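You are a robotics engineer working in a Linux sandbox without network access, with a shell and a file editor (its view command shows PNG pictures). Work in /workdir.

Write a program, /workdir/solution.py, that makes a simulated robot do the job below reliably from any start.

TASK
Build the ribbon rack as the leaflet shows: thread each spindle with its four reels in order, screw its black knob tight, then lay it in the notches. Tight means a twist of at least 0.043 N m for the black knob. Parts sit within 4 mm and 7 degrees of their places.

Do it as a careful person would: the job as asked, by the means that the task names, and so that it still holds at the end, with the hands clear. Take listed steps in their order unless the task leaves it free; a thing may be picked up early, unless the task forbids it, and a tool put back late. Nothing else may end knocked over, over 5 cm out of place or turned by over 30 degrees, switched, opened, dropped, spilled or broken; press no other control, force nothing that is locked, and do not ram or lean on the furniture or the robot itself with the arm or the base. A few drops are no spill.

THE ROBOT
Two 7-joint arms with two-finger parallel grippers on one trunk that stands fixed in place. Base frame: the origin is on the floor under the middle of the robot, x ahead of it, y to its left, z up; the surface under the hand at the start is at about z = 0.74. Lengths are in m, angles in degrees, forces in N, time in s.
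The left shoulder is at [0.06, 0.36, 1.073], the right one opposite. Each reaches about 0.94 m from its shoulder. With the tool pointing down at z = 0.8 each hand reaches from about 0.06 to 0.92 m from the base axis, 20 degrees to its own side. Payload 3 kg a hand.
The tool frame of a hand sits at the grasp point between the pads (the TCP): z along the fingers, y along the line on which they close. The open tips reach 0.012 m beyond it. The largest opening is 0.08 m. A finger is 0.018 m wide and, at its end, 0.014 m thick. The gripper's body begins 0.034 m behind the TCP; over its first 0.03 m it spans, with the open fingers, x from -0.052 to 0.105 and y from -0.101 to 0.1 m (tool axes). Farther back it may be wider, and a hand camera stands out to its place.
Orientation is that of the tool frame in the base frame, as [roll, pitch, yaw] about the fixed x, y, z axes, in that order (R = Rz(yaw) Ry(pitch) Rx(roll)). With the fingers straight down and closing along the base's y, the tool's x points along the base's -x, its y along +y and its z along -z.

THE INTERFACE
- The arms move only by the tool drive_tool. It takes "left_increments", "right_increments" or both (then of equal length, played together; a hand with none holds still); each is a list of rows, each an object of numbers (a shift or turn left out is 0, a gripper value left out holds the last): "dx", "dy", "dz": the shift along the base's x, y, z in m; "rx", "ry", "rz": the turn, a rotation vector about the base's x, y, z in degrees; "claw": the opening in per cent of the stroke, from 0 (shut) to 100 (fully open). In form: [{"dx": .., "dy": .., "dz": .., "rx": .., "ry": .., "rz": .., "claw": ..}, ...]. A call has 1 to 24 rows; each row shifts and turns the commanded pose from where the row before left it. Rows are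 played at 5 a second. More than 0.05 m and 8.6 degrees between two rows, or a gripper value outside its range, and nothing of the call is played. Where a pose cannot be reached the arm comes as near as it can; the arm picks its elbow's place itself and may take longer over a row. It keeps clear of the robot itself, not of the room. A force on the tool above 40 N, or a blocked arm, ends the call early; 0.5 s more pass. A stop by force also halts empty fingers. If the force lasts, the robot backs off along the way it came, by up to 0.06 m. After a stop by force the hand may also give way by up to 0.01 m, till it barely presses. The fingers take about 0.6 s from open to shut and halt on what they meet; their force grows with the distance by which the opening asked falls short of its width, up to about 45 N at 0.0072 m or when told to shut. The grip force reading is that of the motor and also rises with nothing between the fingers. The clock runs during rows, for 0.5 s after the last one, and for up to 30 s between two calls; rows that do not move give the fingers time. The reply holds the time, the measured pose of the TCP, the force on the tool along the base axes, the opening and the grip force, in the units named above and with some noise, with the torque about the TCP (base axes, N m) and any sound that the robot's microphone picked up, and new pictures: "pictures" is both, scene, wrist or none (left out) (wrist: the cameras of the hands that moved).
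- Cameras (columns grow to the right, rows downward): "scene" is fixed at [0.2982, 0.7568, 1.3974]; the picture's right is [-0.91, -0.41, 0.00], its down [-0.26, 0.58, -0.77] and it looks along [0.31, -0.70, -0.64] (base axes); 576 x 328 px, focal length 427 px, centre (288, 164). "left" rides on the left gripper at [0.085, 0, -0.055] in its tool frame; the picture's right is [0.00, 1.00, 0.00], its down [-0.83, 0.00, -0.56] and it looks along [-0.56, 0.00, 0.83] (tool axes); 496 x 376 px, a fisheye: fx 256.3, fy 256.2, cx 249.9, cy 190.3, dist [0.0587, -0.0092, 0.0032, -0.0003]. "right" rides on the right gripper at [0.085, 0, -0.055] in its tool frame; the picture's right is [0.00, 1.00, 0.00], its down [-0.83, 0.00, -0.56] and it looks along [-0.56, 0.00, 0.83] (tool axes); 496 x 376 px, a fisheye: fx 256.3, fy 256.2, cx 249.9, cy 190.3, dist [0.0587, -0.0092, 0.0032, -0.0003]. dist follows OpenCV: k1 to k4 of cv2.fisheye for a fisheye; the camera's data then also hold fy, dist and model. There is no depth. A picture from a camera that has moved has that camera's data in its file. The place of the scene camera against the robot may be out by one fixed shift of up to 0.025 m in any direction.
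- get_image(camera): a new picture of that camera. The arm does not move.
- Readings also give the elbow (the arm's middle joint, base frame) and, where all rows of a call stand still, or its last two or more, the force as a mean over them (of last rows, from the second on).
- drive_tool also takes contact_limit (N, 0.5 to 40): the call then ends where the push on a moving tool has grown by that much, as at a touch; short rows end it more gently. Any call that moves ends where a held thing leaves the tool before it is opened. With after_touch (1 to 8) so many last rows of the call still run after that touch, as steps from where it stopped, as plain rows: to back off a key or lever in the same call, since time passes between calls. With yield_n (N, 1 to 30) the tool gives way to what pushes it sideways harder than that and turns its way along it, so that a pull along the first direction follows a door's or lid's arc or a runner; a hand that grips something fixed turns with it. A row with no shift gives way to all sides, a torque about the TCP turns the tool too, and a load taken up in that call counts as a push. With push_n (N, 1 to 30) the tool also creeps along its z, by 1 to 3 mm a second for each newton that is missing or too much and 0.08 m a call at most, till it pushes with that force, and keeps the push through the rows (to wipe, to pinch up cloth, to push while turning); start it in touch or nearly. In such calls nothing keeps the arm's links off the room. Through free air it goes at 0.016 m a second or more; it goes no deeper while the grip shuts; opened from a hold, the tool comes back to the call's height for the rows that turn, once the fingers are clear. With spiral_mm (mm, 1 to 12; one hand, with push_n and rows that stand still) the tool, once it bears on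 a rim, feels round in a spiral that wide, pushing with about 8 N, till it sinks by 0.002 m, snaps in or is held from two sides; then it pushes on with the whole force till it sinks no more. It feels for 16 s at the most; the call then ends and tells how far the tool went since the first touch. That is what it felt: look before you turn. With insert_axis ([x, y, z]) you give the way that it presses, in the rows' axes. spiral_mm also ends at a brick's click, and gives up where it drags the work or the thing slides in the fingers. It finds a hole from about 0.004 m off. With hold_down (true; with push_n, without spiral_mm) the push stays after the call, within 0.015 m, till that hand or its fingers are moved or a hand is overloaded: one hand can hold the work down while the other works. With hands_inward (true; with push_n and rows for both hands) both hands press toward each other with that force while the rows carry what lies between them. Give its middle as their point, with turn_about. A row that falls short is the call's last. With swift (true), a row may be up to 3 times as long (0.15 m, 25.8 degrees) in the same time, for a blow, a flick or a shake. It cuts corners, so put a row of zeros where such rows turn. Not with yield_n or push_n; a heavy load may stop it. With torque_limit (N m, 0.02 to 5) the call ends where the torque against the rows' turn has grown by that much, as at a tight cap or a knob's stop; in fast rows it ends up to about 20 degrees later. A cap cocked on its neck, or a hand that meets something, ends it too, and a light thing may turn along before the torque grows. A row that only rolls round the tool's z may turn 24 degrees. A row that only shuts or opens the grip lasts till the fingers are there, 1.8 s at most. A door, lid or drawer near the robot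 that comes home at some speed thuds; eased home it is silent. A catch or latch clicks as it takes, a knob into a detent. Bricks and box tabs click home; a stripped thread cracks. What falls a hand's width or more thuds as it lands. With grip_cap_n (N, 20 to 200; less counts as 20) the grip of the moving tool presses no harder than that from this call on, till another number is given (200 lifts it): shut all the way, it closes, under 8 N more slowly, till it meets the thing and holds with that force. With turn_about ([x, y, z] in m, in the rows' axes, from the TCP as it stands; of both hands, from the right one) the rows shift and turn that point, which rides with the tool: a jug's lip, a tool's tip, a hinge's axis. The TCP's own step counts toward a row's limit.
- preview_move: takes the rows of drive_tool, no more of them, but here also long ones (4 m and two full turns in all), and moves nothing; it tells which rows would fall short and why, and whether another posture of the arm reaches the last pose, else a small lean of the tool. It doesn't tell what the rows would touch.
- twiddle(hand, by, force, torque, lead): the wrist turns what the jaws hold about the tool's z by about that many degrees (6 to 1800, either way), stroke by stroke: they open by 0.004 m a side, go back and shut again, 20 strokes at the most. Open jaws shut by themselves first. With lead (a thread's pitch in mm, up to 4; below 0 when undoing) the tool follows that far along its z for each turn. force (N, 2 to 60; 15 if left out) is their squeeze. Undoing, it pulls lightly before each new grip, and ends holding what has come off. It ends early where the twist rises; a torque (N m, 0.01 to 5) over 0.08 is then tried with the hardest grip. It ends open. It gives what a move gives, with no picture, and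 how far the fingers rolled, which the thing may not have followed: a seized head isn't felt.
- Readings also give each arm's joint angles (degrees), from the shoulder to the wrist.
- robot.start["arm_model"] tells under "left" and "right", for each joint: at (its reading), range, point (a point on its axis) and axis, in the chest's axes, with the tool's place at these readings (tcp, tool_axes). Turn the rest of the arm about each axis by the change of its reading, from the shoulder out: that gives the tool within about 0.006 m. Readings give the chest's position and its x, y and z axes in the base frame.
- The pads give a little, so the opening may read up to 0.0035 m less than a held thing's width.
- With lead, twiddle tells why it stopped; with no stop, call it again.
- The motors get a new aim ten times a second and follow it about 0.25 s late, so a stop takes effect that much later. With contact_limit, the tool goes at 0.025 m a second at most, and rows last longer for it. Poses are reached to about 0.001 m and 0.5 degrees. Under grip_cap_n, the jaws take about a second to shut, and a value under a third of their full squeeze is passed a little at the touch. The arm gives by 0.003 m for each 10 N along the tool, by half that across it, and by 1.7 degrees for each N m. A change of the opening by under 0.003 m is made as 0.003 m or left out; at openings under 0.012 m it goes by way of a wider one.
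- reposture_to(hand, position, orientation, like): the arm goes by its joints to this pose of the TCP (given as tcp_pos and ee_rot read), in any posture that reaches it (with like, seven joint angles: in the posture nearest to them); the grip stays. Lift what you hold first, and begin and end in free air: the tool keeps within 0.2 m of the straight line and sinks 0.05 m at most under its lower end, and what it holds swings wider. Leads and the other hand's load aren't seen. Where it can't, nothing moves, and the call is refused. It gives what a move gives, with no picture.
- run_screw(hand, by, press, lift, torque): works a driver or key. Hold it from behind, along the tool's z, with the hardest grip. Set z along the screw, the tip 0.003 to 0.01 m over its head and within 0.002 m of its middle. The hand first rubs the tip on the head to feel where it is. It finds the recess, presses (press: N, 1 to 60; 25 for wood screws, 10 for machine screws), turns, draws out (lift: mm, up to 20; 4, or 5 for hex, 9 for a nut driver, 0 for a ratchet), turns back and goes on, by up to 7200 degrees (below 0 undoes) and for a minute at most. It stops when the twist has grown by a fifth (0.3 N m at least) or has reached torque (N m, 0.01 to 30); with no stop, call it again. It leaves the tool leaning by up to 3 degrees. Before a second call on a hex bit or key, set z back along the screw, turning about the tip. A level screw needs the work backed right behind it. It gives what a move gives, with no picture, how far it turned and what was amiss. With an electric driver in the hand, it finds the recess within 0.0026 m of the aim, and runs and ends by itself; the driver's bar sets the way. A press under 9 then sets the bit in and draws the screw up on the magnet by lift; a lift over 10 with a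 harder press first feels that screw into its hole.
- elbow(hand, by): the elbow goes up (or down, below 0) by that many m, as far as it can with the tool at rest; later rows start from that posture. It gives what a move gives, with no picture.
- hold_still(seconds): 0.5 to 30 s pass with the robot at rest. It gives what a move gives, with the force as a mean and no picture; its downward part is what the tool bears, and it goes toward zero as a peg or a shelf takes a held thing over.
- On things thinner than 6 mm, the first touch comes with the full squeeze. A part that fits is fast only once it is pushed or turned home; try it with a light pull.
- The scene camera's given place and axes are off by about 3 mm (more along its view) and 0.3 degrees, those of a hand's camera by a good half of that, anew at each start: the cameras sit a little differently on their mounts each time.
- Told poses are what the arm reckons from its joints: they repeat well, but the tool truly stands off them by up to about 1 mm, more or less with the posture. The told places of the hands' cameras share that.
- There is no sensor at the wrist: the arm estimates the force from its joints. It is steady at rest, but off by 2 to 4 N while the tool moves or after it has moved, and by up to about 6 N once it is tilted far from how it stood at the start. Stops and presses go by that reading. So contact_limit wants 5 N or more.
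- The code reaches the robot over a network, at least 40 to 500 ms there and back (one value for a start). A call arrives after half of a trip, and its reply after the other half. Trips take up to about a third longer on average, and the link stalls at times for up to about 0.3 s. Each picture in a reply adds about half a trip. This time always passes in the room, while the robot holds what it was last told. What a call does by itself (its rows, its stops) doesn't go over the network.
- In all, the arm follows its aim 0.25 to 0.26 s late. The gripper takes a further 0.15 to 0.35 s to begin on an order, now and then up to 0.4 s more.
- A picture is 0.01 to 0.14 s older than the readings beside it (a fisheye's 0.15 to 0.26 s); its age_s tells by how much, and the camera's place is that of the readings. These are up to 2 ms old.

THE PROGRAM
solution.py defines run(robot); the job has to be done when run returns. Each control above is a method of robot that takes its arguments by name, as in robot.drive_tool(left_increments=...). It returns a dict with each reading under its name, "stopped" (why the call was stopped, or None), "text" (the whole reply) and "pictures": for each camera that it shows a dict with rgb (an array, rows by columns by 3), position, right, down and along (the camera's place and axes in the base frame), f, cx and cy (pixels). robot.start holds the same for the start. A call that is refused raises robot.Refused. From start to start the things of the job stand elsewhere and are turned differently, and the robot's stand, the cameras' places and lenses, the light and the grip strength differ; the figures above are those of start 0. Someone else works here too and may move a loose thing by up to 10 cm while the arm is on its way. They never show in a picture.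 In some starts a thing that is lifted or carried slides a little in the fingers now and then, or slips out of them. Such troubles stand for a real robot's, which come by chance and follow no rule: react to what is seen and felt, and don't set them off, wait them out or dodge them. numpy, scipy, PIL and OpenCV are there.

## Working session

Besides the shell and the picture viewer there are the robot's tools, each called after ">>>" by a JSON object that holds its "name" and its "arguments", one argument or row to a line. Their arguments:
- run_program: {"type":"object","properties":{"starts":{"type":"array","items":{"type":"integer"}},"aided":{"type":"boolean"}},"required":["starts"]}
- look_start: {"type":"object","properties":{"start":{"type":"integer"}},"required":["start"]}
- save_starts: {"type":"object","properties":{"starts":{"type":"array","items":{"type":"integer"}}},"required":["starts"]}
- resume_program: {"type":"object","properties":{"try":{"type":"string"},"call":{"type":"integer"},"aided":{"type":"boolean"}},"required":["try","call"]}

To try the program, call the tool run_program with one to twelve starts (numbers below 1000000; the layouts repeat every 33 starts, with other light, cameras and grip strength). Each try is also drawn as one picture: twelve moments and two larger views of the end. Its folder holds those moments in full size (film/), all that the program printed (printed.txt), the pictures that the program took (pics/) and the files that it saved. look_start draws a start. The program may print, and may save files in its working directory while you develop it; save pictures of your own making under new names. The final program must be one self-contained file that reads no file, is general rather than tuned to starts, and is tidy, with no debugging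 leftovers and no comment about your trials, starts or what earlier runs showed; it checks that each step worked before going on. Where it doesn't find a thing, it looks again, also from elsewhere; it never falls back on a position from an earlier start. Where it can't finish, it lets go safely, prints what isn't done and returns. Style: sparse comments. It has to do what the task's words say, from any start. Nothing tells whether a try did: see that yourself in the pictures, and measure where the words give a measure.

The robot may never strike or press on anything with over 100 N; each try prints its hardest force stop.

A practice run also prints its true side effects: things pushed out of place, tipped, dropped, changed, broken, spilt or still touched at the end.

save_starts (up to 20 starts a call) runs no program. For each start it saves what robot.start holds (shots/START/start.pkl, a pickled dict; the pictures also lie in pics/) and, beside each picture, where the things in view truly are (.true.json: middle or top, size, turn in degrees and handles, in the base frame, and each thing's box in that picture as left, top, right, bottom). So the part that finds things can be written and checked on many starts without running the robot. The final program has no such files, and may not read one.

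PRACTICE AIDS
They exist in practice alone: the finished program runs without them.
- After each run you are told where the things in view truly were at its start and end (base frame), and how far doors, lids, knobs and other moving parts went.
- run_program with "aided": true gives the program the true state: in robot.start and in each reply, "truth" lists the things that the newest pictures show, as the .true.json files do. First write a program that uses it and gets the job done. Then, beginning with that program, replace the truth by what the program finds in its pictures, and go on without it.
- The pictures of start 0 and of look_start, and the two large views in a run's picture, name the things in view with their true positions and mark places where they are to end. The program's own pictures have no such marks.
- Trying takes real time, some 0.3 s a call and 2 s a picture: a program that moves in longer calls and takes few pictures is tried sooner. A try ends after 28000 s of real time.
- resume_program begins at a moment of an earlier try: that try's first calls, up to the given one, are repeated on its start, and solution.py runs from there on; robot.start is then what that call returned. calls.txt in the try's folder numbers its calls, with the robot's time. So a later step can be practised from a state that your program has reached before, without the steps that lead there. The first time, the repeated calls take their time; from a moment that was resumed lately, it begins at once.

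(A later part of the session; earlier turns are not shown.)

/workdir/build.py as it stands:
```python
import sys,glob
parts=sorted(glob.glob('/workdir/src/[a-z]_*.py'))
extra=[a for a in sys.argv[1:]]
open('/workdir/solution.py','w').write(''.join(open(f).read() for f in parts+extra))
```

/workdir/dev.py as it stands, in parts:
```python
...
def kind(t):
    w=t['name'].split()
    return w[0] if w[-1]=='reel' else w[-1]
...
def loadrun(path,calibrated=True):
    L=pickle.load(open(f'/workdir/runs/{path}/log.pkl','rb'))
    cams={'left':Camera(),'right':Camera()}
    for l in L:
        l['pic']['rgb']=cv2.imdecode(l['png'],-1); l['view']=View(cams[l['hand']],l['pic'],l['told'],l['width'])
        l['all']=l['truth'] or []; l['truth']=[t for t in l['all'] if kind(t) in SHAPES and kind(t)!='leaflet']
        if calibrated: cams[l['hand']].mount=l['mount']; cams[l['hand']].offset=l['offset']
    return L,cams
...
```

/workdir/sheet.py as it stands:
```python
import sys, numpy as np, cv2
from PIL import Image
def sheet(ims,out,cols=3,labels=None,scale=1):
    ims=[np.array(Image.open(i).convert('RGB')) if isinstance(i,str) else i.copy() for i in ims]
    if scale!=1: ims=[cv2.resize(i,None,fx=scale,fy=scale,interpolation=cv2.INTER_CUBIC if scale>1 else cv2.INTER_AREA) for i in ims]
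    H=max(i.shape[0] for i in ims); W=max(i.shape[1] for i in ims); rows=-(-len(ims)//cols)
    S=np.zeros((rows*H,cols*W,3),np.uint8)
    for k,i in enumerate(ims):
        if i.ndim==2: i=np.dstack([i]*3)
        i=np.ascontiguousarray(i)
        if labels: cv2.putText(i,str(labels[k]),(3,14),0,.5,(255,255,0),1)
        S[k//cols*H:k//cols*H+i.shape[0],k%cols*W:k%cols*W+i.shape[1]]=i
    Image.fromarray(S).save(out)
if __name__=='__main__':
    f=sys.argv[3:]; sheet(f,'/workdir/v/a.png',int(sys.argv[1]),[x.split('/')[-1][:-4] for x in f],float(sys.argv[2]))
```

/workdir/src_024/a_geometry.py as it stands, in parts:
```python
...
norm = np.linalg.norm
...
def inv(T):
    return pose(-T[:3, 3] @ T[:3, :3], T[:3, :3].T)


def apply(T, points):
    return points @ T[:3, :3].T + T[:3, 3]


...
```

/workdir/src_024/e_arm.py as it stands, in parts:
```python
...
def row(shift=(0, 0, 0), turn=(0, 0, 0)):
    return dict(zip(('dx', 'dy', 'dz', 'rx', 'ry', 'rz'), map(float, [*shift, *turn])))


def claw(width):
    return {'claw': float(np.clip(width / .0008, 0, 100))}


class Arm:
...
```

>>> {"name": "run_program", "arguments": {
  "starts": [25,26,27,29,30,32],
  "aided": true
}}

```text
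start 25: the program ran to its end; ended at 1535 s after 1019 calls; force stops 0; side effects: none; picture: runs/025_start25/film.png
truly, at the start (base frame, m): rack base middle [0.686, 0.166, 0.747], turned -86.0 degrees; notched cheek middle [0.759, 0.36, 0.783], turned -91.0 degrees; notched cheek middle [0.759, 0.306, 0.783], turned -91.0 degrees; wooden spindle middle [0.519, 0.364, 0.807], turned 98.0 degrees; red ribbon reel middle [0.541, -0.168, 0.752], turned -90.0 degrees; orange ribbon reel middle [0.748, 0.005, 0.752], turned 49.0 degrees; yellow ribbon reel middle [0.511, -0.011, 0.752], turned 4.0 degrees; green ribbon reel middle [0.535, 0.193, 0.752], turned 72.0 degrees; wooden spindle middle [0.656, 0.323, 0.807], turned -48.0 degrees; teal ribbon reel middle [0.642, -0.173, 0.752], turned -59.0 degrees; blue ribbon reel middle [0.621, -0.014, 0.752], turned 49.0 degrees; purple ribbon reel middle [0.737, -0.129, 0.752], turned 60.0 degrees; pink ribbon reel middle [0.824, 0.203, 0.752], turned 97.0 degrees; black knob middle [0.742, 0.423, 0.755], turned 49.0 degrees; black knob middle [0.855, 0.371, 0.755], turned -91.0 degrees; cheek block middle [0.759, 0.333, 0.748], turned -91.0 degrees
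truly, at the end (base frame, m): rack base middle [0.686, 0.166, 0.747], turned -86.0 degrees; notched cheek middle [0.689, 0.106, 0.781], turned -86.0 degrees; notched cheek middle [0.682, 0.225, 0.781], turned -86.0 degrees; wooden spindle middle [0.719, 0.179, 0.796], turned 4.0 degrees; red ribbon reel middle [0.649, 0.201, 0.795], turned -176.0 degrees; orange ribbon reel middle [0.651, 0.174, 0.795], turned 3.0 degrees; yellow ribbon reel middle [0.653, 0.15, 0.795], turned -177.0 degrees; green ribbon reel middle [0.654, 0.126, 0.795], turned 3.0 degrees; wooden spindle middle [0.651, 0.175, 0.796], turned -176.0 degrees; teal ribbon reel middle [0.717, 0.205, 0.795], turned -176.0 degrees; blue ribbon reel middle [0.719, 0.178, 0.795], turned 4.0 degrees; purple ribbon reel middle [0.72, 0.154, 0.795], turned 4.0 degrees; pink ribbon reel middle [0.722, 0.13, 0.795], turned 4.0 degrees; black knob middle [0.656, 0.099, 0.796], turned -176.0 degrees; black knob middle [0.723, 0.102, 0.796], turned -177.0 degrees

start 26: the program ran to its end; ended at 1556 s after 940 calls; force stops 0; side effects: none; picture: runs/025_start26/film.png
truly, at the start (base frame, m): rack base middle [0.662, 0.095, 0.747], turned 169.0 degrees; notched cheek middle [0.764, 0.335, 0.783], turned -93.0 degrees; notched cheek middle [0.761, 0.281, 0.783], turned -93.0 degrees; wooden spindle middle [0.834, 0.08, 0.807], turned 34.0 degrees; red ribbon reel middle [0.821, -0.059, 0.752], turned 61.0 degrees; orange ribbon reel middle [0.555, -0.243, 0.752], turned -92.0 degrees; yellow ribbon reel middle [0.658, -0.244, 0.752], turned -88.0 degrees; green ribbon reel middle [0.813, 0.157, 0.752], turned -154.0 degrees; wooden spindle middle [0.72, 0.452, 0.807],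 turned -180.0 degrees; teal ribbon reel middle [0.671, -0.059, 0.752], turned -74.0 degrees; blue ribbon reel middle [0.575, -0.098, 0.752], turned 82.0 degrees; purple ribbon reel middle [0.695, -0.149, 0.752], turned -149.0 degrees; pink ribbon reel middle [0.514, 0.082, 0.752], turned 43.0 degrees; black knob middle [0.663, 0.254, 0.755], turned 127.0 degrees; black knob middle [0.507, 0.211, 0.755], turned -18.0 degrees; cheek block middle [0.763, 0.308, 0.748], turned -93.0 degrees
truly, at the end (base frame, m): rack base middle [0.662, 0.095, 0.747], turned 169.0 degrees; notched cheek middle [0.604, 0.107, 0.781], turned 169.0 degrees; notched cheek middle [0.72, 0.084, 0.781], turned 169.0 degrees; wooden spindle middle [0.68, 0.126, 0.796], turned -101.0 degrees; red ribbon reel middle [0.705, 0.121, 0.795], turned 79.0 degrees; orange ribbon reel middle [0.681, 0.126, 0.795], turned 79.0 degrees; yellow ribbon reel middle [0.655, 0.131, 0.795], turned 79.0 degrees; green ribbon reel middle [0.632, 0.136, 0.795], turned 78.0 degrees; wooden spindle middle [0.667, 0.059, 0.796], turned -101.0 degrees; teal ribbon reel middle [0.692, 0.054, 0.795], turned -101.0 degrees; blue ribbon reel middle [0.666, 0.059, 0.795], turned 79.0 degrees; purple ribbon reel middle [0.642, 0.064, 0.795], turned -101.0 degrees; pink ribbon reel middle [0.619, 0.069, 0.795], turned 79.0 degrees; black knob middle [0.592, 0.074, 0.796], turned -101.0 degrees; black knob middle [0.605, 0.141, 0.796], turned 79.0 degrees

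start 27: the program ran to its end; ended at 1546 s after 898 calls; force stops 1, the hardest at 40 N; side effects: none; picture: runs/025_start27/film.png
truly, at the start (base frame, m): rack base middle [0.68, 0.202, 0.747], turned 11.0 degrees; notched cheek middle [0.763, 0.424, 0.783], turned -74.0 degrees; notched cheek middle [0.777, 0.372, 0.783], turned -74.0 degrees; wooden spindle middle [0.521, 0.244, 0.807], turned -160.0 degrees; red ribbon reel middle [0.648, -0.127, 0.752], turned 4.0 degrees; orange ribbon reel middle [0.857, -0.113, 0.752], turned 158.0 degrees; yellow ribbon reel middle [0.823, 0.005, 0.752], turned 45.0 degrees; green ribbon reel middle [0.833, 0.247, 0.752], turned 85.0 degrees; wooden spindle middle [0.654, 0.431, 0.807], turned 170.0 degrees; teal ribbon reel middle [0.691, -0.206, 0.752], turned 141.0 degrees; blue ribbon reel middle [0.522, 0.115, 0.752], turned -156.0 degrees; purple ribbon reel middle [0.689, 0.061, 0.752], turned -96.0 degrees; pink ribbon reel middle [0.696, -0.029, 0.752], turned -107.0 degrees; black knob middle [0.54, 0.397, 0.755], turned 38.0 degrees; black knob middle [0.491, 0.326, 0.755], turned -45.0 degrees; cheek block middle [0.77, 0.398, 0.748], turned -74.0 degrees
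truly, at the end (base frame, m): rack base middle [0.679, 0.202, 0.747], turned 11.0 degrees; notched cheek middle [0.737, 0.214, 0.781], turned -169.0 degrees; notched cheek middle [0.621, 0.191, 0.781], turned -169.0 degrees; wooden spindle middle [0.674, 0.166, 0.796], turned 101.0 degrees; red ribbon reel middle [0.649, 0.162, 0.795], turned 101.0 degrees; orange ribbon reel middle [0.675, 0.167, 0.795], turned -79.0 degrees; yellow ribbon reel middle [0.699, 0.172, 0.795], turned -79.0 degrees; green ribbon reel middle [0.723, 0.176, 0.795], turned 101.0 degrees; wooden spindle middle [0.732, -0.032, 0.807], turned -72.0 degrees; teal ribbon reel middle [0.733, -0.031, 0.781], turned -40.0 degrees; blue ribbon reel middle [0.732, -0.031, 0.805], turned -74.0 degrees; purple ribbon reel middle [0.733, -0.032, 0.829], turned 73.0 degrees; pink ribbon reel middle [0.733, -0.032, 0.853], turned 12.0 degrees; black knob middle [0.732, -0.032, 0.888], turned 15.0 degrees; black knob middle [0.749, 0.182, 0.796], turned -79.0 degrees; cheek block middle [0.77, 0.398, 0.748], turned -74.0 degrees

start 29: the program ran to its end; ended at 1449 s after 949 calls; force stops 0; side effects: rack reel red on the floor; rack reel orange on the floor; rack reel yellow on the floor; rack reel green on the floor; rack knob on the floor; rack spindle on the floor; picture: runs/025_start29/film.png
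truly, at the start (base frame, m): rack base middle [0.672, 0.094, 0.747], turned 120.0 degrees; notched cheek middle [0.776, 0.325, 0.783], turned -123.0 degrees; notched cheek middle [0.747, 0.28, 0.783], turned -123.0 degrees; wooden spindle middle [0.629, 0.328, 0.807], turned -2.0 degrees; red ribbon reel middle [0.508, -0.191, 0.752], turned -10.0 degrees; orange ribbon reel middle [0.572, -0.319, 0.752], turned -77.0 degrees; yellow ribbon reel middle [0.604, -0.126, 0.752], turned 121.0 degrees; green ribbon reel middle [0.524, -0.096, 0.752], turned -15.0 degrees; wooden spindle middle [0.547, 0.274, 0.807], turned -100.0 degrees; teal ribbon reel middle [0.882, -0.166, 0.752], turned 95.0 degrees; blue ribbon reel middle [0.515, 0.135, 0.752], turned -7.0 degrees; purple ribbon reel middle [0.728, -0.157, 0.752], turned -3.0 degrees; pink ribbon reel middle [0.788, -0.079, 0.752], turned 142.0 degrees; black knob middle [0.502, 0.072, 0.755], turned 158.0 degrees; black knob middle [0.529, 0.376, 0.755], turned -90.0 degrees; cheek block middle [0.762, 0.303, 0.748], turned -123.0 degrees
truly, at the end (base frame, m): rack base middle [0.672, 0.094, 0.747], turned 120.0 degrees; notched cheek middle [0.702, 0.043, 0.781], turned 120.0 degrees; notched cheek middle [0.642, 0.146, 0.781], turned 120.0 degrees; wooden spindle middle [0.629, 0.328, 0.807], turned -2.0 degrees; red ribbon reel middle [0.473, -0.664, 0.025], turned 57.0 degrees; orange ribbon reel middle [0.452, -0.652, 0.024], turned -123.0 degrees; yellow ribbon reel middle [0.432, -0.639, 0.024], turned 58.0 degrees; green ribbon reel middle [0.412, -0.626, 0.025], turned -122.0 degrees; wooden spindle middle [0.452, -0.651, 0.024], turned -122.0 degrees; teal ribbon reel middle [0.882, -0.166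, 0.752], turned 95.0 degrees; blue ribbon reel middle [0.515, 0.135, 0.752], turned -7.0 degrees; purple ribbon reel middle [0.728, -0.157, 0.752], turned -3.0 degrees; pink ribbon reel middle [0.788, -0.079, 0.752], turned 142.0 degrees; black knob middle [0.382, -0.608, 0.024], turned 58.0 degrees; black knob middle [0.529, 0.376, 0.755], turned -90.0 degrees

start 30: the program ran to its end; ended at 2113 s after 1255 calls; force stops 0; side effects: none; picture: runs/025_start30/film.png
truly, at the start (base frame, m): rack base middle [0.584, 0.088, 0.747], turned 3.0 degrees; notched cheek middle [0.76, 0.215, 0.783], turned -81.0 degrees; notched cheek middle [0.768, 0.161, 0.783], turned -81.0 degrees; wooden spindle middle [0.781, 0.368, 0.807], turned 78.0 degrees; red ribbon reel middle [0.592, -0.113, 0.752], turned -147.0 degrees; orange ribbon reel middle [0.639, -0.307, 0.752], turned 113.0 degrees; yellow ribbon reel middle [0.718, -0.03, 0.752], turned -180.0 degrees; green ribbon reel middle [0.783, -0.257, 0.752], turned 107.0 degrees; wooden spindle middle [0.819, 0.078, 0.807], turned -100.0 degrees; teal ribbon reel middle [0.7, -0.227, 0.752], turned 178.0 degrees; blue ribbon reel middle [0.582, -0.208, 0.752], turned 37.0 degrees; purple ribbon reel middle [0.74, 0.083, 0.752], turned -93.0 degrees; pink ribbon reel middle [0.822, -0.054, 0.752], turned 133.0 degrees; black knob middle [0.573, 0.38, 0.755], turned 113.0 degrees; black knob middle [0.587, 0.232, 0.755], turned -168.0 degrees; cheek block middle [0.764, 0.188, 0.748], turned -81.0 degrees
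truly, at the end (base frame, m): rack base middle [0.584, 0.091, 0.747], turned 3.0 degrees; notched cheek middle [0.525, 0.088, 0.781], turned -177.0 degrees; notched cheek middle [0.643, 0.093, 0.781], turned -177.0 degrees; wooden spindle middle [0.571, 0.124, 0.796], turned 93.0 degrees; red ribbon reel middle [0.548, 0.055, 0.795], turned 93.0 degrees; orange ribbon reel middle [0.575, 0.056, 0.795], turned 93.0 degrees; yellow ribbon reel middle [0.599, 0.057, 0.795], turned 93.0 degrees; green ribbon reel middle [0.623, 0.058, 0.795], turned 93.0 degrees; wooden spindle middle [0.573, 0.056, 0.796], turned -87.0 degrees; teal ribbon reel middle [0.545, 0.123, 0.795], turned -87.0 degrees; blue ribbon reel middle [0.57, 0.124, 0.795], turned 93.0 degrees; purple ribbon reel middle [0.594, 0.125, 0.795], turned -87.0 degrees; pink ribbon reel middle [0.62, 0.126, 0.795], turned -88.0 degrees; black knob middle [0.648, 0.128, 0.796], turned -87.0 degrees; black knob middle [0.65, 0.06, 0.796], turned -87.0 degrees

start 32: the program ran to its end; ended at 998 s after 527 calls; force stops 0; side effects: none; picture: runs/025_start32/film.png
truly, at the start (base frame, m): rack base middle [0.623, -0.01, 0.747], turned -89.0 degrees; notched cheek middle [0.762, 0.214, 0.783], turned -72.0 degrees; notched cheek middle [0.778, 0.162, 0.783], turned -72.0 degrees; wooden spindle middle [0.652, 0.181, 0.807], turned 20.0 degrees; red ribbon reel middle [0.546, -0.344, 0.752], turned 130.0 degrees; orange ribbon reel middle [0.491, -0.176, 0.752], turned 13.0 degrees; yellow ribbon reel middle [0.596, -0.243, 0.752], turned -146.0 degrees; green ribbon reel middle [0.811, 0.055, 0.752], turned 149.0 degrees; wooden spindle middle [0.645, 0.245, 0.807],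 turned -176.0 degrees; teal ribbon reel middle [0.79, -0.39, 0.752], turned -101.0 degrees; blue ribbon reel middle [0.858, -0.154, 0.752], turned 92.0 degrees; purple ribbon reel middle [0.806, -0.241, 0.752], turned 97.0 degrees; pink ribbon reel middle [0.812, -0.051, 0.752], turned -129.0 degrees; black knob middle [0.76, -0.164, 0.755], turned -165.0 degrees; black knob middle [0.505, 0.217, 0.755], turned -18.0 degrees; cheek block middle [0.77, 0.188, 0.748], turned -72.0 degrees
truly, at the end (base frame, m): rack base middle [0.623, -0.01, 0.747], turned -89.0 degrees; notched cheek middle [0.633, -0.054, 0.789], turned 81.0 degrees; notched cheek middle [0.622, 0.048, 0.781], turned -89.0 degrees; wooden spindle middle [0.652, 0.181, 0.807], turned 20.0 degrees; red ribbon reel middle [0.546, -0.344, 0.752], turned 130.0 degrees; orange ribbon reel middle [0.491, -0.176, 0.752], turned 13.0 degrees; yellow ribbon reel middle [0.596, -0.243, 0.752], turned -146.0 degrees; green ribbon reel middle [0.811, 0.055, 0.752], turned 149.0 degrees; wooden spindle middle [0.645, 0.245, 0.807], turned -176.0 degrees; teal ribbon reel middle [0.79, -0.39, 0.752], turned -101.0 degrees; blue ribbon reel middle [0.858, -0.154, 0.752], turned 92.0 degrees; purple ribbon reel middle [0.806, -0.241, 0.752], turned 97.0 degrees; pink ribbon reel middle [0.812, -0.051, 0.752], turned -129.0 degrees; black knob middle [0.76, -0.164, 0.755], turned -165.0 degrees; black knob middle [0.505, 0.217, 0.755], turned -18.0 degrees
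```

```bash
cd /workdir; for s in 25 26 27 29 30 32; do echo "== $s"; grep -E "Trouble|search|stays|heard|stopped|Not done" runs/025_start$s/printed.txt | sed -E "s/ +/ /g; s/\[\('.*//" | cut -c1-150 | awk '!(/search/ && seen[$5$7]++>1)' | head -32; done
```

```text
== 25
Trouble: TEST dropped the cheek.
[130] #29 t200 search cheek lost False [0.5963 0.5036 0.74 ] tilt 0 err [-0.7 -0.4 0. ]
Trouble: TEST dropped the front spindle.
[250] #53 t365 search spindle lost False [0.6412 0.4966 0.7592] tilt 96 err [-0.4 -0.8 -0.1]
Trouble: TEST dropped the red reel.
[369] #75 t548 search red lost False [ 0.6537 -0.3715 0.74 ] tilt 0 
Trouble: TEST dropped the front knob.
[528] #111 t760 search knob lost False [0.6873 0.59 0.7548] tilt 90 err [-0.6 -0.5 -0.2]
 #120 g/stays spindle q 0.79 n 232 moved [-0.3 -1.2 0. ] err [-0.9 -0.1 -0. ]
[582] #121 t840 stays False q 0.55 n 232 [-2.5 2.4 0. ] 
 #165 g/stays spindle q 0.83 n 232 moved [ 0.4 -0.5 0. ] err [-0.6 -1.1 -0. ]
[874] #166 t1281 stays False q 0.61 n 226 [-2.3 1.7 0. ] 
== 26
Trouble: TEST dropped the cheek.
[124] #29 t210 search cheek lost False [0.5853 0.544 0.74 ] tilt 0 err [-0.7 0. 0. ]
Trouble: TEST dropped the red reel.
[274] #57 t443 search red lost False [ 0.7813 -0.2575 0.74 ] tilt 0 err [-0.7 -0.5 0. ]
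Trouble: TEST dropped the front knob.
[445] #93 t697 search knob lost False [0.5297 0.5164 0.7548] tilt 90 err [ 0. -0.1 -0.2]
 #102 g/stays spindle q 0.77 n 239 moved [ 1.2 -1.6 0. ] err [ 0.1 -1. -0. ]
[500] #103 t787 stays False q 0.58 n 234 [-1. 2.5 0. ] 
 [611] elbow [ 32. 12. -66.9] -> [-24.7 2.1 -8.6] stopped-big
 #147 g/stays spindle q 0.79 n 235 moved [-1.2 -1.8 0. ] err [ 0. -0. -1.]
[788] #148 t1261 stays False q 0.52 n 231 [-1.8 2.2 0. ] 
== 27
Trouble: TEST dropped the front spindle.
[173] #37 t285 search spindle lost False [ 0.606 -0.3326 0.7592] tilt 96 err [-1. 0.2 -0.1]
Trouble: TEST dropped the front knob.
[379] #79 t619 search knob lost False [ 0.6467 -0.4329 0.7548] tilt 90 err [-1. -0.2 -0.2]
 #88 g/stays spindle q 0.86 n 230 moved [0.7 1.3 0. ] err [ 0.2 -0.1 -0. ]
[429] #89 t699 stays False q 0.59 n 223 [ 0.9 -2.3 0. ] 
 #133 g/stays spindle q 0.76 n 234 moved [ 0.5 -0.9 0. ] err [ 0.2 -0.8 -0. ]
[713] #134 t1170 stays True q 0.49 n 231 [-1.7 0.9 0. ] 
Trouble: the back spindle is not where it was.
[749] #142 t1228 search spindle lost True [0.6102 0.0102 0.74 ] tilt 0 err [ -63.8 -155.8 11. ]
[749] #142 t1228 search spindle lost True [0.6102 0.0102 0.74 ] tilt 0 err [ -63.8 -155.8 11. ]
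Trouble: the back spindle is not to be found.
Trouble: the back spindle is not to be found.
Trouble: the back spindle is not to be found.
Trouble: the back spindle is not to be found.
Trouble: the back spindle is not to be found.
Trouble: the back spindle is not to be found.
 [889] drive_tool travel/move/drive ['stopped in row 6 (left hand): the force on the tool passed its limit at 40 N (the readings are from after the st
Not done: the back knob is not on the back spindle; the back spindle is not on the base
== 29
Trouble: TEST dropped the cheek.
[131] #29 t205 search cheek lost False [0.7733 0.5197 0.74 ] tilt 0 err [ 0.3 -0.3 0. ]
Trouble: TEST dropped the front spindle.
[256] #53 t383 search spindle lost False [0.6509 0.467 0.7592] tilt 96 err [ 0.4 -0.6 -0.1]
Trouble: TEST dropped the red reel.
[375] #75 t567 search red lost False [ 0.7306 -0.2644 0.74 ] tilt 0 
Trouble: TEST dropped the front knob.
[539] #111 t788 search knob lost False [ 0.5657 -0.2965 0.7548] tilt 90 err [-0.3 -0.2 -0.2]
 #120 g/stays spindle q 0.87 n 233 moved [0.1 0.5 0. ] err [-0.3 0.5 -0. ]
[594] #121 t867 stays True q 0.61 n 231 [ 0.9 -1.3 0. ] 
Trouble: the front spindle is not where it was.
Trouble: the front knob slipped out.
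 [619] drive_tool travel/move/drive ['heard: thud, thud, thud, thud']
[682] #139 t993 search spindle lost True [0.5607 0.2305 0.74 ] tilt 0 err [-68.3 -97.5 -0. ]
[682] #139 t993 search spindle lost False [0.6409 0.0222 0.7545] tilt 94 err [ -28.7 -252.7 -57.5]
[682] #139 t993 search knob lost False [0.5305 0.3736 0.7743] tilt 178 err [ 1.8 -2.9 3.8]
[682] #139 t993 search red lost True [0.5607 0.2305 0.769 ] tilt 0 err [ 87.7 894.5 756. ]
[682] #139 t993 search orange lost True [0.5607 0.2305 0.793 ] tilt 0 err [108.7 882.5 781. ]
[682] #139 t993 search yellow lost True [0.5607 0.2305 0.817 ] tilt 0 err [128.7 869.5 805. ]
[682] #139 t993 search green lost True [0.5607 0.2305 0.841 ] tilt 0 err [148.7 856.5 828. ]
Trouble: the red reel is not to be found.
[744] #153 t1103 search red lost True [0.5607 0.2305 0.769 ] tilt 0 err [ 87.7 894.5 756. ]
[744] #153 t1103 search orange lost True [0.5607 0.2305 0.793 ] tilt 0 err [108.7 882.5 781. ]
[744] #153 t1103 search yellow lost True [0.5607 0.2305 0.817 ] tilt 0 err [128.7 869.5 805. ]
[744] #153 t1103 search green lost True [0.5607 0.2305 0.841 ] tilt 0 err [148.7 856.5 828. ]
Trouble: the red reel is not to be found.
Trouble: the red reel is not to be found.
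Trouble: the red reel is not to be found.
Trouble: the red reel is not to be found.
Not done: the red reel is not on the front spindle; the orange reel is not on the front spindle; the yellow reel is not on the front spindle; the gree
== 30
Trouble: TEST dropped the cheek.
[125] #29 t210 search cheek lost False [0.6569 0.4916 0.74 ] tilt 0 err [-1.1 -0.4 0. ]
Trouble: TEST dropped the front spindle.
[236] #53 t382 search spindle lost False [0.701 0.4667 0.7592] tilt 96 err [-0.5 0.1 -0.1]
Trouble: TEST dropped the red reel.
[352] #75 t574 search red lost False [ 0.7601 -0.3562 0.74 ] tilt 0 
Trouble: the red reel is not where it was.
[413] #90 t674 search red lost False [ 0.7025 -0.4057 0.74 ] tilt 0 
Trouble: TEST dropped the front knob.
[572] #126 t913 search knob lost False [0.6515 0.4227 0.7548] tilt 90 err [-0.8 0.4 -0.2]
 #135 g/stays spindle q 0.77 n 232 moved [ 0.4 -1.3 0. ] err [ 0.2 0.1 -0. ]
[627] #136 t1002 stays False q 0.58 n 226 [-1.4 2.4 0. ] 
 #180 g/stays spindle q 0.86 n 232 moved [ 0.9 -0.4 0. ] err [-0.1 0.4 -0. ]
[920] #181 t1493 stays False q 0.67 n 226 [-2.1 2.2 0. ] 
 [1035] elbow [ 26.1 9.4 -60.5] -> [-21.6 2. -11.6] stopped-big
Trouble: the back spindle is not in its place.
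 [1069] drive_tool travel/move/drive ['heard: thud, thud']
[1129] #210 t1862 search spindle lost False [0.5097 0.1029 0.8249] tilt 99 err [-0.3 -0.1 -0.8]
Trouble: the back spindle is not in its place.
 [1179] reposture_to survey/travel/straighten ['heard: thud']
== 32
Trouble: TEST dropped the cheek.
[123] #29 t236 search cheek lost False [0.743 0.3908 0.74 ] tilt 0 err [-0. -0.2 0. ]
 [156] drive_tool travel/move/drive ['stopped in row 24 (left hand): the held thing left the tool; the commanded pose is now the measured one']
Trouble: the cheek slipped out.
[213] #49 t404 search cheek lost False [ 0.6466 -0.0255 0.7445] tilt 90 err [ 13.8 -6.5 -44.5]
Trouble: no way to move the cheek to a free place.
Trouble: no way to move the cheek to a free place.
Trouble: no way to move the cheek to a free place.
Trouble: no way to move the cheek to a free place.
Trouble: no way to move the cheek to a free place.
Trouble: no way to move the cheek to a free place.
Not done: the cheek is not on the base; the red reel is not on the front spindle; the orange reel is not on the front spindle; the yellow reel is not 
```

```bash
cd /workdir
grep -n -E "pick spindle|hand_over|\] #.* lower spindle|grasp spindle|Trouble|heard|seated spindle" runs/025_start30/printed.txt | tail -22 | cut -c1-170; sed -n '1,22p' runs/025_start32/printed.txt | cut -c1-170
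cat > t13.py <<'E'
from dev import *
L,_=loadrun('025_start30')
ns=[i for i,l in enumerate(L) if 'put_spindle/let_go' in l['tag']]
for n in ns:
  for m in (n-1,n,n+1):
    l=L[m]; print(m,l['tag'],l['width'],[(t['name'][:3],(apply(inv(l['told']),np.array(t['centre']))*1e3).round().tolist()) for t in l['all'] if norm(apply(inv(l['told']),np.array(t['centre'])))<.05 and kind(t) not in('base','cheek')])
ims=[np.uint8(L[m]['view'].rgb) for m in (ns[1]-1,ns[1],ns[1]+1)]
L,_=loadrun('025_start32')
ims+=[np.uint8(L[m]['view'].rgb) for m in (33,34,38)]
sheet(ims,'/workdir/v/a.png',3,['']*6)
E
python3 t13.py
```

```text
208:[1062] #195 t1760 lower spindle at [0.5028 0.1193 0.8017] dz 0.2 F [0.2 0.4 2.2] err [-0.3 -0.1 -0.3]
209:[1066] #196 t1764 seated spindle False q 0.00 n 302
210:Trouble: the back spindle is not in its place.
211:   [1069] drive_tool travel/move/drive ['heard: thud, thud']
219:[1129] #210 t1862 seated spindle True q 0.75 n 1723
220:[1129] #210 t1862 seated spindle False q 0.27 n 1688
221:    #211 g/pick spindle q 0.65 n 441 moved [0.4 0.9 0. ] err [ 0.2  0.3 -0.8]
222:[1141] #212 t1909 pick spindle right lean 31 cost 0.0 w 0.0483
223:    #213 grasp spindle q 0.65 moved [ 3.8  0.6 -0.5] [ 0.  -2.5 -1. ] err [ 0.5 -0.3 -1. ]
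225:[1150] #213 t1924 lower spindle at [0.5048 0.1219 0.8012] dz -0.3 F [-0.5  0.7 -0.5] err [ 0.7 -0.3 -1.7]
226:[1154] #214 t1928 seated spindle False q 0.01 n 369
227:Trouble: the back spindle is not in its place.
229:   [1179] reposture_to survey/travel/straighten ['heard: thud']
235:[1216] #228 t2025 seated spindle True q 0.78 n 1855
236:[1216] #228 t2025 seated spindle False q 0.02 n 1788
237:    #229 g/pick spindle q 0.57 n 513 moved [ 0.2 -1.5  0. ] err [ 0.7 -0.6  1.1]
238:[1225] #230 t2058 pick spindle right lean 0 cost 0.0 w 0.0483
239:    #231 grasp spindle q 0.65 moved [ 0.6 -0.3 -0.4] [-0.  -2.1  0.1] err [ 0.   0.  -0.5]
241:[1234] #231 t2076 lower spindle at [0.5036 0.121  0.8009] dz -0.6 F [ 0.1 -1.4  0.5] err [ 0.5  0.1 -0.7]
242:[1238] #232 t2080 seated spindle True q 0.56 n 391
246:[1252] #235 t2105 seated spindle True q 0.85 n 644
247:[1252] #235 t2105 seated spindle True q 0.72 n 691
[54] #13 t92 take_stock leaflet [ 0.928 -0.04   0.74 ] 2
    #14 g/pick cheek q 0.90 n 193 moved [0.3 0.8 0. ] err [ 0.6  0.4 -0.2]
[65] #15 t131 pick cheek left lean 0 cost 0.0 w 0.009
Trouble: TEST dropped the cheek.
[123] #29 t236 seated cheek False q 0.16 n 1271
[123] #29 t236 search cheek lost False [0.743  0.3908 0.74  ] tilt 0 err [-0.  -0.2  0. ]
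    [125] elbow [  3.5   6.  -37.2] -> [ -9.7   2.8 -23.7] 
    #30 g/pick cheek q 0.91 n 189 moved [ 0.3 -0.7  0. ] err [ 0.3 -0.8  0. ]
[136] #31 t265 pick cheek left lean 1 cost 0.0 w 0.009
    #32 grasp cheek q 0.94 moved [ 0.4 -0.2  0.3] [ 0.2  0.4 -0. ] err [ 0.7  0.5 -0.5]
    #32 lower/hover base q 0.87 n 381 moved [0.2 0.5 0. ] err [ 0.4 -0.1  0. ]
[142] #32 t276 lower cheek at [0.6233 0.0487 0.7454] dz -0.6 F [ 1.7 -0.8  3.3] err [ 0.3 -0.1 -0.6]
[146] #33 t281 seated cheek True q 0.96 n 183
    #34 g/pick cheek q 0.81 n 191 moved [-0.5  0.1  0. ] err [-0.4 -0.9 -0.2]
[155] #35 t296 pick cheek left lean 0 cost 0.0 w 0.009
   [156] drive_tool travel/move/drive ['stopped in row 24 (left hand): the held thing left the tool; the commanded pose is now the measured one']
Trouble: the cheek slipped out.
    [186] elbow [  7.    6.4 -40.8] -> [-13.4   1.6 -19.8] 
[213] #49 t404 seated cheek True q 0.88 n 1216
[213] #49 t404 seated cheek False q 0.21 n 1155
[213] #49 t404 search cheek lost False [ 0.6466 -0.0255  0.7445] tilt 90 err [ 13.8  -6.5 -44.5]
Trouble: no way to move the cheek to a free place.
150 g/lower/hover 0.0483 [('red', [26.0, -0.0, 1.0]), ('ora', [-1.0, -0.0, 1.0]), ('yel', [-25.0, 0.0, 2.0]), ('gre', [-49.0, 0.0, 2.0]), ('woo', [1.0, -0.0, 0.0])]
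151 put_spindle/let_go 0.0544 []
152 lift/g/pick 0.0272 []
195 g/lower/hover 0.0483 [('woo', [-2.0, -1.0, 1.0]), ('tea', [24.0, -1.0, 1.0]), ('blu', [-1.0, 0.0, -0.0]), ('pur', [-27.0, 0.0, 3.0])]
196 put_spindle/let_go 0.0544 [('woo', [-1.0, 3.0, 2.0]), ('tea', [24.0, 3.0, 1.0]), ('blu', [-1.0, 3.0, 1.0]), ('pur', [-26.0, 3.0, 4.0])]
197 survey 0.0799 []
213 g/lower/hover 0.0483 [('woo', [5.0, -0.0, 0.0]), ('tea', [-20.0, 0.0, -1.0]), ('blu', [5.0, 1.0, -1.0]), ('pur', [31.0, -0.0, 2.0])]
214 put_spindle/let_go 0.0544 [('woo', [5.0, 3.0, 1.0]), ('tea', [-20.0, 3.0, 1.0]), ('blu', [5.0, 4.0, 1.0]), ('pur', [31.0, 4.0, 3.0])]
215 survey 0.0799 []
231 g/lower/hover 0.0483 [('woo', [2.0, -0.0, 0.0]), ('tea', [-24.0, -0.0, 0.0]), ('blu', [1.0, -0.0, 0.0]), ('pur', [26.0, 0.0, 2.0])]
232 put_spindle/let_go 0.0544 []
233 inspect 0.0799 []
```

View /workdir/v/a.png

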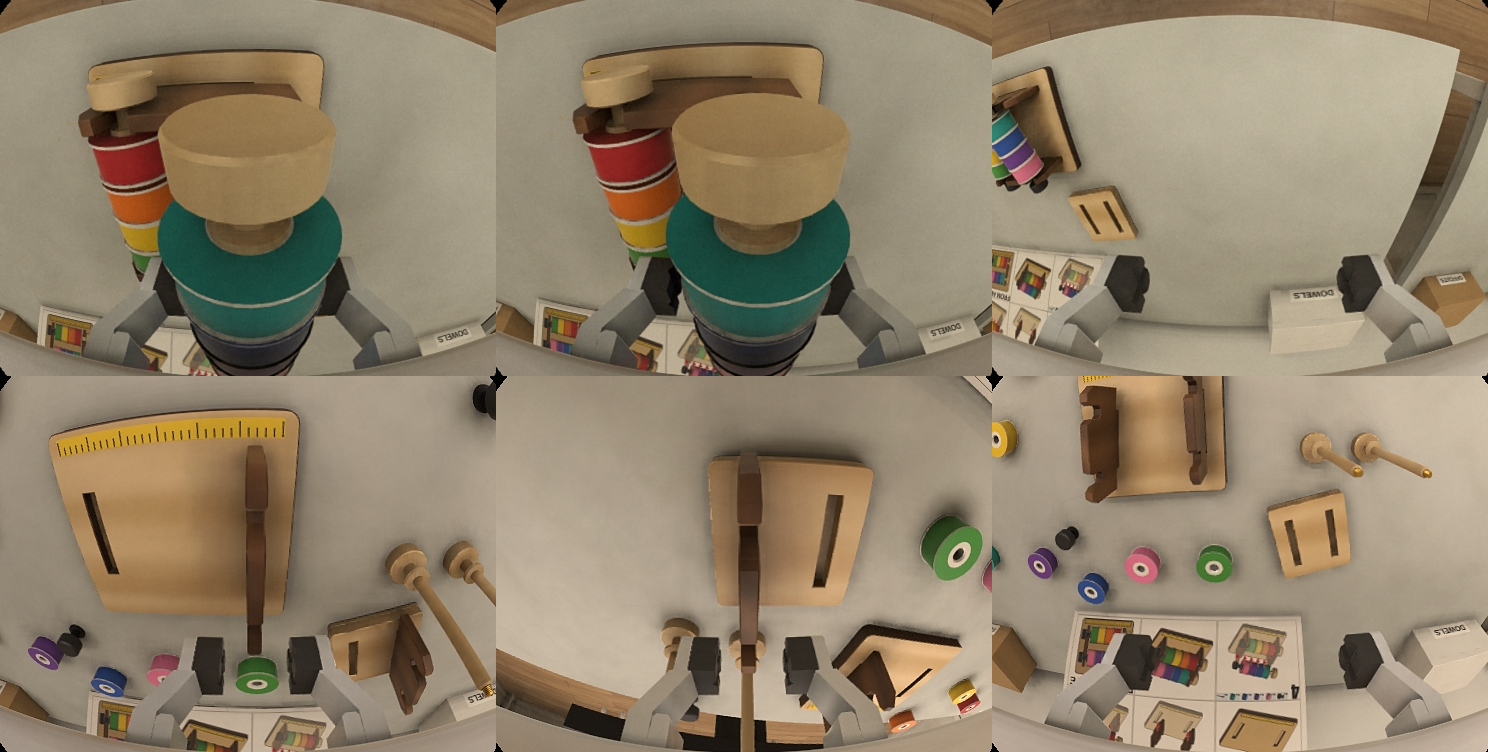

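```bash
cd /workdir; cat > ex17.py <<'E'


def run(robot):
    np.set_printoptions(precision=1,suppress=True,linewidth=200)
    r=dict(robot.start); A=[Arm(robot,r,n) if 'arm_model' in r else None for n in ('left','right')]
    h=min(('left','right'),key=lambda n:r[n+'_tcp_pos'][2])
    R=Rotation.from_euler('xyz',r[h+'_ee_rot'],degrees=True).as_matrix()
    def go(tag,*rows):
        r=robot.drive_tool(**{h+'_increments':list(rows)+[row()]},pictures='wrist')
        out=[(t['name'][:3],((np.array(t['centre'])-r[h+'_tcp_pos'])@R*1e3).round().tolist(),t['yaw']) for t in r['truth'] if ('spindle' in t['name'] or 'base' in t['name']) and norm(np.array(t['centre'][:2])-r[h+'_tcp_pos'][:2])<.08]
        print(tag,r[h+'_gripper_width'],r[h+'_force'],r[h+'_grasp_force'],out)
    def t(x=0,y=0,z=0): return row(R@np.array([x,y,z])/1000)
    go('start')
    exec(PLAN)
E
cat > plan.py <<'E'
PLAN='''
go('open',claw(.054))
go('up5',t(z=-5))
go('down5',t(z=5))
go('down3',t(z=3))
go('up8',t(z=-8))
go('down5',t(z=5))
go('open60',claw(.060))
go('up5',t(z=-5))
go('down5',t(z=5))
go('open70',claw(.070))
go('up10',t(z=-10))
'''
E
python3 build.py ex17.py plan.py
```

```text
(no output)
```

>>> {"name": "resume_program", "arguments": {
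  "try": "runs/024_start21",
  "call": 396,
  "aided": true
}}

```text
start 21: the program ran to its end; ended at 606 s after 12 calls; force stops 0; side effects: rack reel yellow is still touched; picture: runs/026_start21/film.png
truly, at the start (base frame, m): rack base middle [0.687, 0.11, 0.747], turned -91.0 degrees; notched cheek middle [0.787, 0.319, 0.783], turned -82.0 degrees; notched cheek middle [0.795, 0.265, 0.783], turned -82.0 degrees; wooden spindle middle [0.563, 0.365, 0.807], turned 55.0 degrees; red ribbon reel middle [0.623, -0.074, 0.752], turned -140.0 degrees; orange ribbon reel middle [0.726, -0.229, 0.752], turned 180.0 degrees; yellow ribbon reel middle [0.685, -0.341, 0.752], turned 38.0 degrees; green ribbon reel middle [0.786, -0.157, 0.752], turned 176.0 degrees; wooden spindle middle [0.552, 0.269, 0.807], turned -111.0 degrees; teal ribbon reel middle [0.537, 0.014, 0.752], turned 42.0 degrees; blue ribbon reel middle [0.569, -0.205, 0.752], turned 95.0 degrees; purple ribbon reel middle [0.827, 0.099, 0.752], turned -35.0 degrees; pink ribbon reel middle [0.798, -0.059, 0.752], turned 71.0 degrees; black knob middle [0.652, 0.295, 0.755], turned 5.0 degrees; black knob middle [0.566, 0.186, 0.755], turned 12.0 degrees; cheek block middle [0.791, 0.292, 0.748], turned -82.0 degrees
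truly, at the end (base frame, m): rack base middle [0.696, 0.108, 0.747], turned -91.0 degrees; notched cheek middle [0.697, 0.167, 0.781], turned -91.0 degrees; notched cheek middle [0.695, 0.05, 0.781], turned -91.0 degrees; wooden spindle middle [0.563, 0.365, 0.807], turned 55.0 degrees; red ribbon reel middle [0.663, 0.147, 0.805], turned 151.0 degrees; orange ribbon reel middle [0.663, 0.122, 0.805], turned 1.0 degrees; yellow ribbon reel middle [0.663, 0.097, 0.807], turned 1.0 degrees; green ribbon reel middle [0.662, 0.072, 0.806], turned 135.0 degrees; wooden spindle middle [0.663, 0.121, 0.806], turned 177.0 degrees; teal ribbon reel middle [0.537, 0.014, 0.752], turned 42.0 degrees; blue ribbon reel middle [0.569, -0.205, 0.752], turned 95.0 degrees; purple ribbon reel middle [0.827, 0.099, 0.752], turned -35.0 degrees; pink ribbon reel middle [0.798, -0.059, 0.752], turned 71.0 degrees; black knob middle [0.662, 0.044, 0.808], turned 177.0 degrees; black knob middle [0.566, 0.186, 0.755], turned 12.0 degrees; cheek block middle [0.791, 0.293, 0.748], turned -83.0 degrees
start 0.0486 [2.5, 0.8, -0.3] 22.7 [('rac', [-2.0, 34.0, 46.0], -91.0), ('woo', [12.0, 0.0, -2.0], 179.0)]
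open 0.0538 [1.6, 0.5, 1.0] 0.1 [('rac', [-3.0, 35.0, 46.0], -91.0), ('woo', [12.0, 2.0, -3.0], 178.0)]
up5 0.0538 [1.1, 0.6, -0.3] 0.0 [('rac', [-2.0, 35.0, 50.0], -91.0), ('woo', [11.0, 2.0, -3.0], 178.0)]
down5 0.0538 [2.1, -1.0, -0.6] 0.1 [('rac', [-2.0, 35.0, 46.0], -91.0), ('woo', [11.0, 2.0, -3.0], 178.0)]
down3 0.0538 [1.1, 0.0, 3.1] 0.2 [('rac', [-2.0, 35.0, 43.0], -91.0), ('woo', [11.0, 2.0, -5.0], 179.0)]
up8 0.0538 [1.7, 1.8, -1.9] 0.2 [('rac', [-2.0, 36.0, 50.0], -91.0), ('woo', [11.0, 2.0, -2.0], 177.0)]
down5 0.0538 [0.6, 0.0, -1.1] 0.0 [('rac', [-2.0, 35.0, 46.0], -91.0), ('woo', [11.0, 2.0, -2.0], 178.0)]
open60 0.0593 [-1.4, -0.6, -0.7] 0.0 [('rac', [-2.0, 37.0, 46.0], -91.0), ('woo', [11.0, 5.0, -4.0], 178.0)]
up5 0.0595 [-0.5, 0.1, -1.5] 0.1 [('rac', [-3.0, 37.0, 50.0], -91.0), ('woo', [11.0, 5.0, -3.0], 177.0)]
down5 0.0591 [-0.9, 0.9, 0.5] 0.1 [('rac', [-2.0, 37.0, 46.0], -91.0), ('woo', [11.0, 5.0, -4.0], 178.0)]
open70 0.0699 [0.0, -0.3, -1.0] 0.0 [('rac', [-3.0, 43.0, 46.0], -91.0), ('woo', [11.0, 10.0, -3.0], 179.0)]
up10 0.0699 [1.2, 0.7, -0.7] 0.1 [('rac', [-4.0, 44.0, 56.0], -91.0), ('woo', [11.0, 11.0, -3.0], 177.0)]
```

```bash
cd /workdir; cat > plan.py <<'E'
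PLAN='''
def tw(x=0,y=0,z=0): return row((0,0,0),R@np.array([x,y,z]))
def test(tag):
    go(tag+' up',t(z=-5)); robot.drive_tool(**{h+'_increments':[t(z=5)]})
go('open',claw(.054)); go('shut',claw(0)); go('open',claw(.054)); test('reopen')
go('twz',tw(z=4),tw(z=-4),tw(z=-4),tw(z=4)); test('twz')
go('twx',tw(x=6),tw(x=-6),tw(x=-6),tw(x=6)); test('twx')
go('twy',tw(y=6),tw(y=-6),tw(y=-6),tw(y=6)); test('twy')
go('x',t(x=3),t(x=-3),t(x=-3),t(x=3)); test('x')
'''
E
python3 build.py ex17.py plan.py
```

```text
(no output)
```

>>> {"name": "resume_program", "arguments": {
  "try": "runs/024_start21",
  "call": 396,
  "aided": true
}}

```text
start 21: the program crashed; ended at 599 s after 4 calls; force stops 0; side effects: rack reel orange is still touched; rack reel yellow is still touched; picture: runs/027_start21/film.png
truly, at the start (base frame, m): rack base middle [0.687, 0.11, 0.747], turned -91.0 degrees; notched cheek middle [0.787, 0.319, 0.783], turned -82.0 degrees; notched cheek middle [0.795, 0.265, 0.783], turned -82.0 degrees; wooden spindle middle [0.563, 0.365, 0.807], turned 55.0 degrees; red ribbon reel middle [0.623, -0.074, 0.752], turned -140.0 degrees; orange ribbon reel middle [0.726, -0.229, 0.752], turned 180.0 degrees; yellow ribbon reel middle [0.685, -0.341, 0.752], turned 38.0 degrees; green ribbon reel middle [0.786, -0.157, 0.752], turned 176.0 degrees; wooden spindle middle [0.552, 0.269, 0.807], turned -111.0 degrees; teal ribbon reel middle [0.537, 0.014, 0.752], turned 42.0 degrees; blue ribbon reel middle [0.569, -0.205, 0.752], turned 95.0 degrees; purple ribbon reel middle [0.827, 0.099, 0.752], turned -35.0 degrees; pink ribbon reel middle [0.798, -0.059, 0.752], turned 71.0 degrees; black knob middle [0.652, 0.295, 0.755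], turned 5.0 degrees; black knob middle [0.566, 0.186, 0.755], turned 12.0 degrees; cheek block middle [0.791, 0.292, 0.748], turned -82.0 degrees
truly, at the end (base frame, m): rack base middle [0.688, 0.109, 0.747], turned -91.0 degrees; notched cheek middle [0.689, 0.168, 0.781], turned -91.0 degrees; notched cheek middle [0.687, 0.05, 0.781], turned -91.0 degrees; wooden spindle middle [0.563, 0.365, 0.807], turned 55.0 degrees; red ribbon reel middle [0.656, 0.147, 0.795], turned 166.0 degrees; orange ribbon reel middle [0.655, 0.123, 0.796], turned -1.0 degrees; yellow ribbon reel middle [0.655, 0.097, 0.797], turned 1.0 degrees; wooden spindle middle [0.655, 0.122, 0.796], turned 178.0 degrees; teal ribbon reel middle [0.537, 0.014, 0.752], turned 42.0 degrees; blue ribbon reel middle [0.569, -0.205, 0.752], turned 95.0 degrees; purple ribbon reel middle [0.827, 0.099, 0.752], turned -35.0 degrees; pink ribbon reel middle [0.798, -0.059, 0.752], turned 71.0 degrees; black knob middle [0.654, 0.045, 0.797], turned 178.0 degrees; black knob middle [0.566, 0.186, 0.755], turned 12.0 degrees; cheek block middle [0.791, 0.293, 0.748], turned -83.0 degrees; leaflet middle [0.988, 0.04, 0.873], turned -90.0 degrees
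start 0.0486 [2.5, 0.8, -0.3] 22.7 [('rac', [-2.0, 34.0, 46.0], -91.0), ('woo', [12.0, 0.0, -2.0], 179.0)]
open 0.0538 [1.6, 0.5, 1.0] 0.1 [('rac', [-3.0, 35.0, 46.0], -91.0), ('woo', [12.0, 2.0, -3.0], 178.0)]
shut 0.0492 [1.3, 0.7, 2.0] 22.8 [('rac', [-3.0, 35.0, 46.0], -91.0), ('woo', [11.0, 0.0, -3.0], 178.0)]
open 0.0541 [0.9, 0.4, -0.9] 0.1 [('rac', [-2.0, 35.0, 46.0], -91.0), ('woo', [12.0, 2.0, -3.0], 178.0)]
Traceback (most recent call last):
  File "solution.py", line 1392, in run
    exec(PLAN)
    ~~~~^^^^^^
  File "<string>", line 5, in <module>
  File "<string>", line 4, in test
NameError: name 'go' is not defined
```

```bash
cd /workdir; sed -i 's/exec(PLAN)/exec(PLAN,{**globals(),**locals()})/' ex17.py; python3 build.py ex17.py plan.py
```

```text
(no output)
```

>>> {"name": "resume_program", "arguments": {
  "try": "runs/024_start21",
  "call": 396,
  "aided": true
}}

```text
start 21: the program ran to its end; ended at 614 s after 18 calls; force stops 0; side effects: rack reel orange is still touched; rack reel yellow is still touched; picture: runs/028_start21/film.png
truly, at the start (base frame, m): rack base middle [0.687, 0.11, 0.747], turned -91.0 degrees; notched cheek middle [0.787, 0.319, 0.783], turned -82.0 degrees; notched cheek middle [0.795, 0.265, 0.783], turned -82.0 degrees; wooden spindle middle [0.563, 0.365, 0.807], turned 55.0 degrees; red ribbon reel middle [0.623, -0.074, 0.752], turned -140.0 degrees; orange ribbon reel middle [0.726, -0.229, 0.752], turned 180.0 degrees; yellow ribbon reel middle [0.685, -0.341, 0.752], turned 38.0 degrees; green ribbon reel middle [0.786, -0.157, 0.752], turned 176.0 degrees; wooden spindle middle [0.552, 0.269, 0.807], turned -111.0 degrees; teal ribbon reel middle [0.537, 0.014,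 0.752], turned 42.0 degrees; blue ribbon reel middle [0.569, -0.205, 0.752], turned 95.0 degrees; purple ribbon reel middle [0.827, 0.099, 0.752], turned -35.0 degrees; pink ribbon reel middle [0.798, -0.059, 0.752], turned 71.0 degrees; black knob middle [0.652, 0.295, 0.755], turned 5.0 degrees; black knob middle [0.566, 0.186, 0.755], turned 12.0 degrees; cheek block middle [0.791, 0.292, 0.748], turned -82.0 degrees
truly, at the end (base frame, m): rack base middle [0.689, 0.109, 0.747], turned -91.0 degrees; notched cheek middle [0.69, 0.168, 0.781], turned -91.0 degrees; notched cheek middle [0.688, 0.05, 0.781], turned -91.0 degrees; wooden spindle middle [0.563, 0.365, 0.807], turned 55.0 degrees; red ribbon reel middle [0.656, 0.146, 0.795], turned 178.0 degrees; orange ribbon reel middle [0.655, 0.122, 0.795], turned -1.0 degrees; yellow ribbon reel middle [0.655, 0.096, 0.797], turned 1.0 degrees; wooden spindle middle [0.656, 0.12, 0.796], turned 179.0 degrees; teal ribbon reel middle [0.537, 0.014, 0.752], turned 42.0 degrees; blue ribbon reel middle [0.569, -0.205, 0.752], turned 95.0 degrees; purple ribbon reel middle [0.827, 0.099, 0.752], turned -35.0 degrees; pink ribbon reel middle [0.798, -0.059, 0.752], turned 71.0 degrees; black knob middle [0.654, 0.043, 0.796], turned 179.0 degrees; black knob middle [0.566, 0.186, 0.755], turned 12.0 degrees; cheek block middle [0.791, 0.293, 0.748], turned -83.0 degrees; leaflet middle [0.988, 0.04, 0.873], turned -90.0 degrees
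start 0.0486 [2.5, 0.8, -0.3] 22.7 [('rac', [-2.0, 34.0, 46.0], -91.0), ('woo', [12.0, 0.0, -2.0], 179.0)]
open 0.0538 [1.6, 0.5, 1.0] 0.1 [('rac', [-3.0, 35.0, 46.0], -91.0), ('woo', [12.0, 2.0, -3.0], 178.0)]
shut 0.0492 [1.4, 0.6, 2.0] 22.9 [('rac', [-2.0, 35.0, 46.0], -91.0), ('woo', [12.0, 0.0, -3.0], 178.0)]
open 0.0541 [1.2, -0.7, 1.2] 0.0 [('rac', [-2.0, 36.0, 45.0], -91.0), ('woo', [12.0, 3.0, -3.0], 179.0)]
reopen up 0.0541 [2.0, -1.4, -0.6] 0.2 [('rac', [-2.0, 36.0, 51.0], -91.0), ('woo', [12.0, 3.0, -3.0], 178.0)]
twz 0.0541 [3.1, 0.4, 0.2] 0.1 [('rac', [-2.0, 36.0, 46.0], -91.0), ('woo', [11.0, 2.0, -3.0], 178.0)]
twz up 0.0541 [2.2, 0.0, -1.2] 0.2 [('rac', [-2.0, 37.0, 51.0], -91.0), ('woo', [11.0, 2.0, -3.0], 178.0)]
twx 0.0541 [1.6, 0.7, -0.1] 0.1 [('rac', [-2.0, 37.0, 46.0], -91.0), ('woo', [12.0, 3.0, -3.0], 179.0)]
twx up 0.0541 [1.0, 1.1, -0.1] 0.1 [('rac', [-2.0, 36.0, 51.0], -91.0), ('woo', [12.0, 2.0, -3.0], 179.0)]
twy 0.0541 [2.7, 2.5, 0.8] 0.0 [('rac', [-2.0, 36.0, 46.0], -91.0), ('woo', [11.0, 2.0, -3.0], 179.0)]
twy up 0.0541 [2.0, -0.2, -0.7] 0.1 [('rac', [-2.0, 36.0, 51.0], -91.0), ('woo', [11.0, 2.0, -3.0], 176.0)]
x 0.0541 [0.8, 0.6, -0.3] 0.0 [('rac', [-2.0, 36.0, 46.0], -91.0), ('woo', [11.0, 3.0, -3.0], 179.0)]
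x up 0.0541 [1.4, 0.7, -0.9] 0.0 [('rac', [-2.0, 36.0, 51.0], -91.0), ('woo', [11.0, 2.0, -2.0], 176.0)]
```

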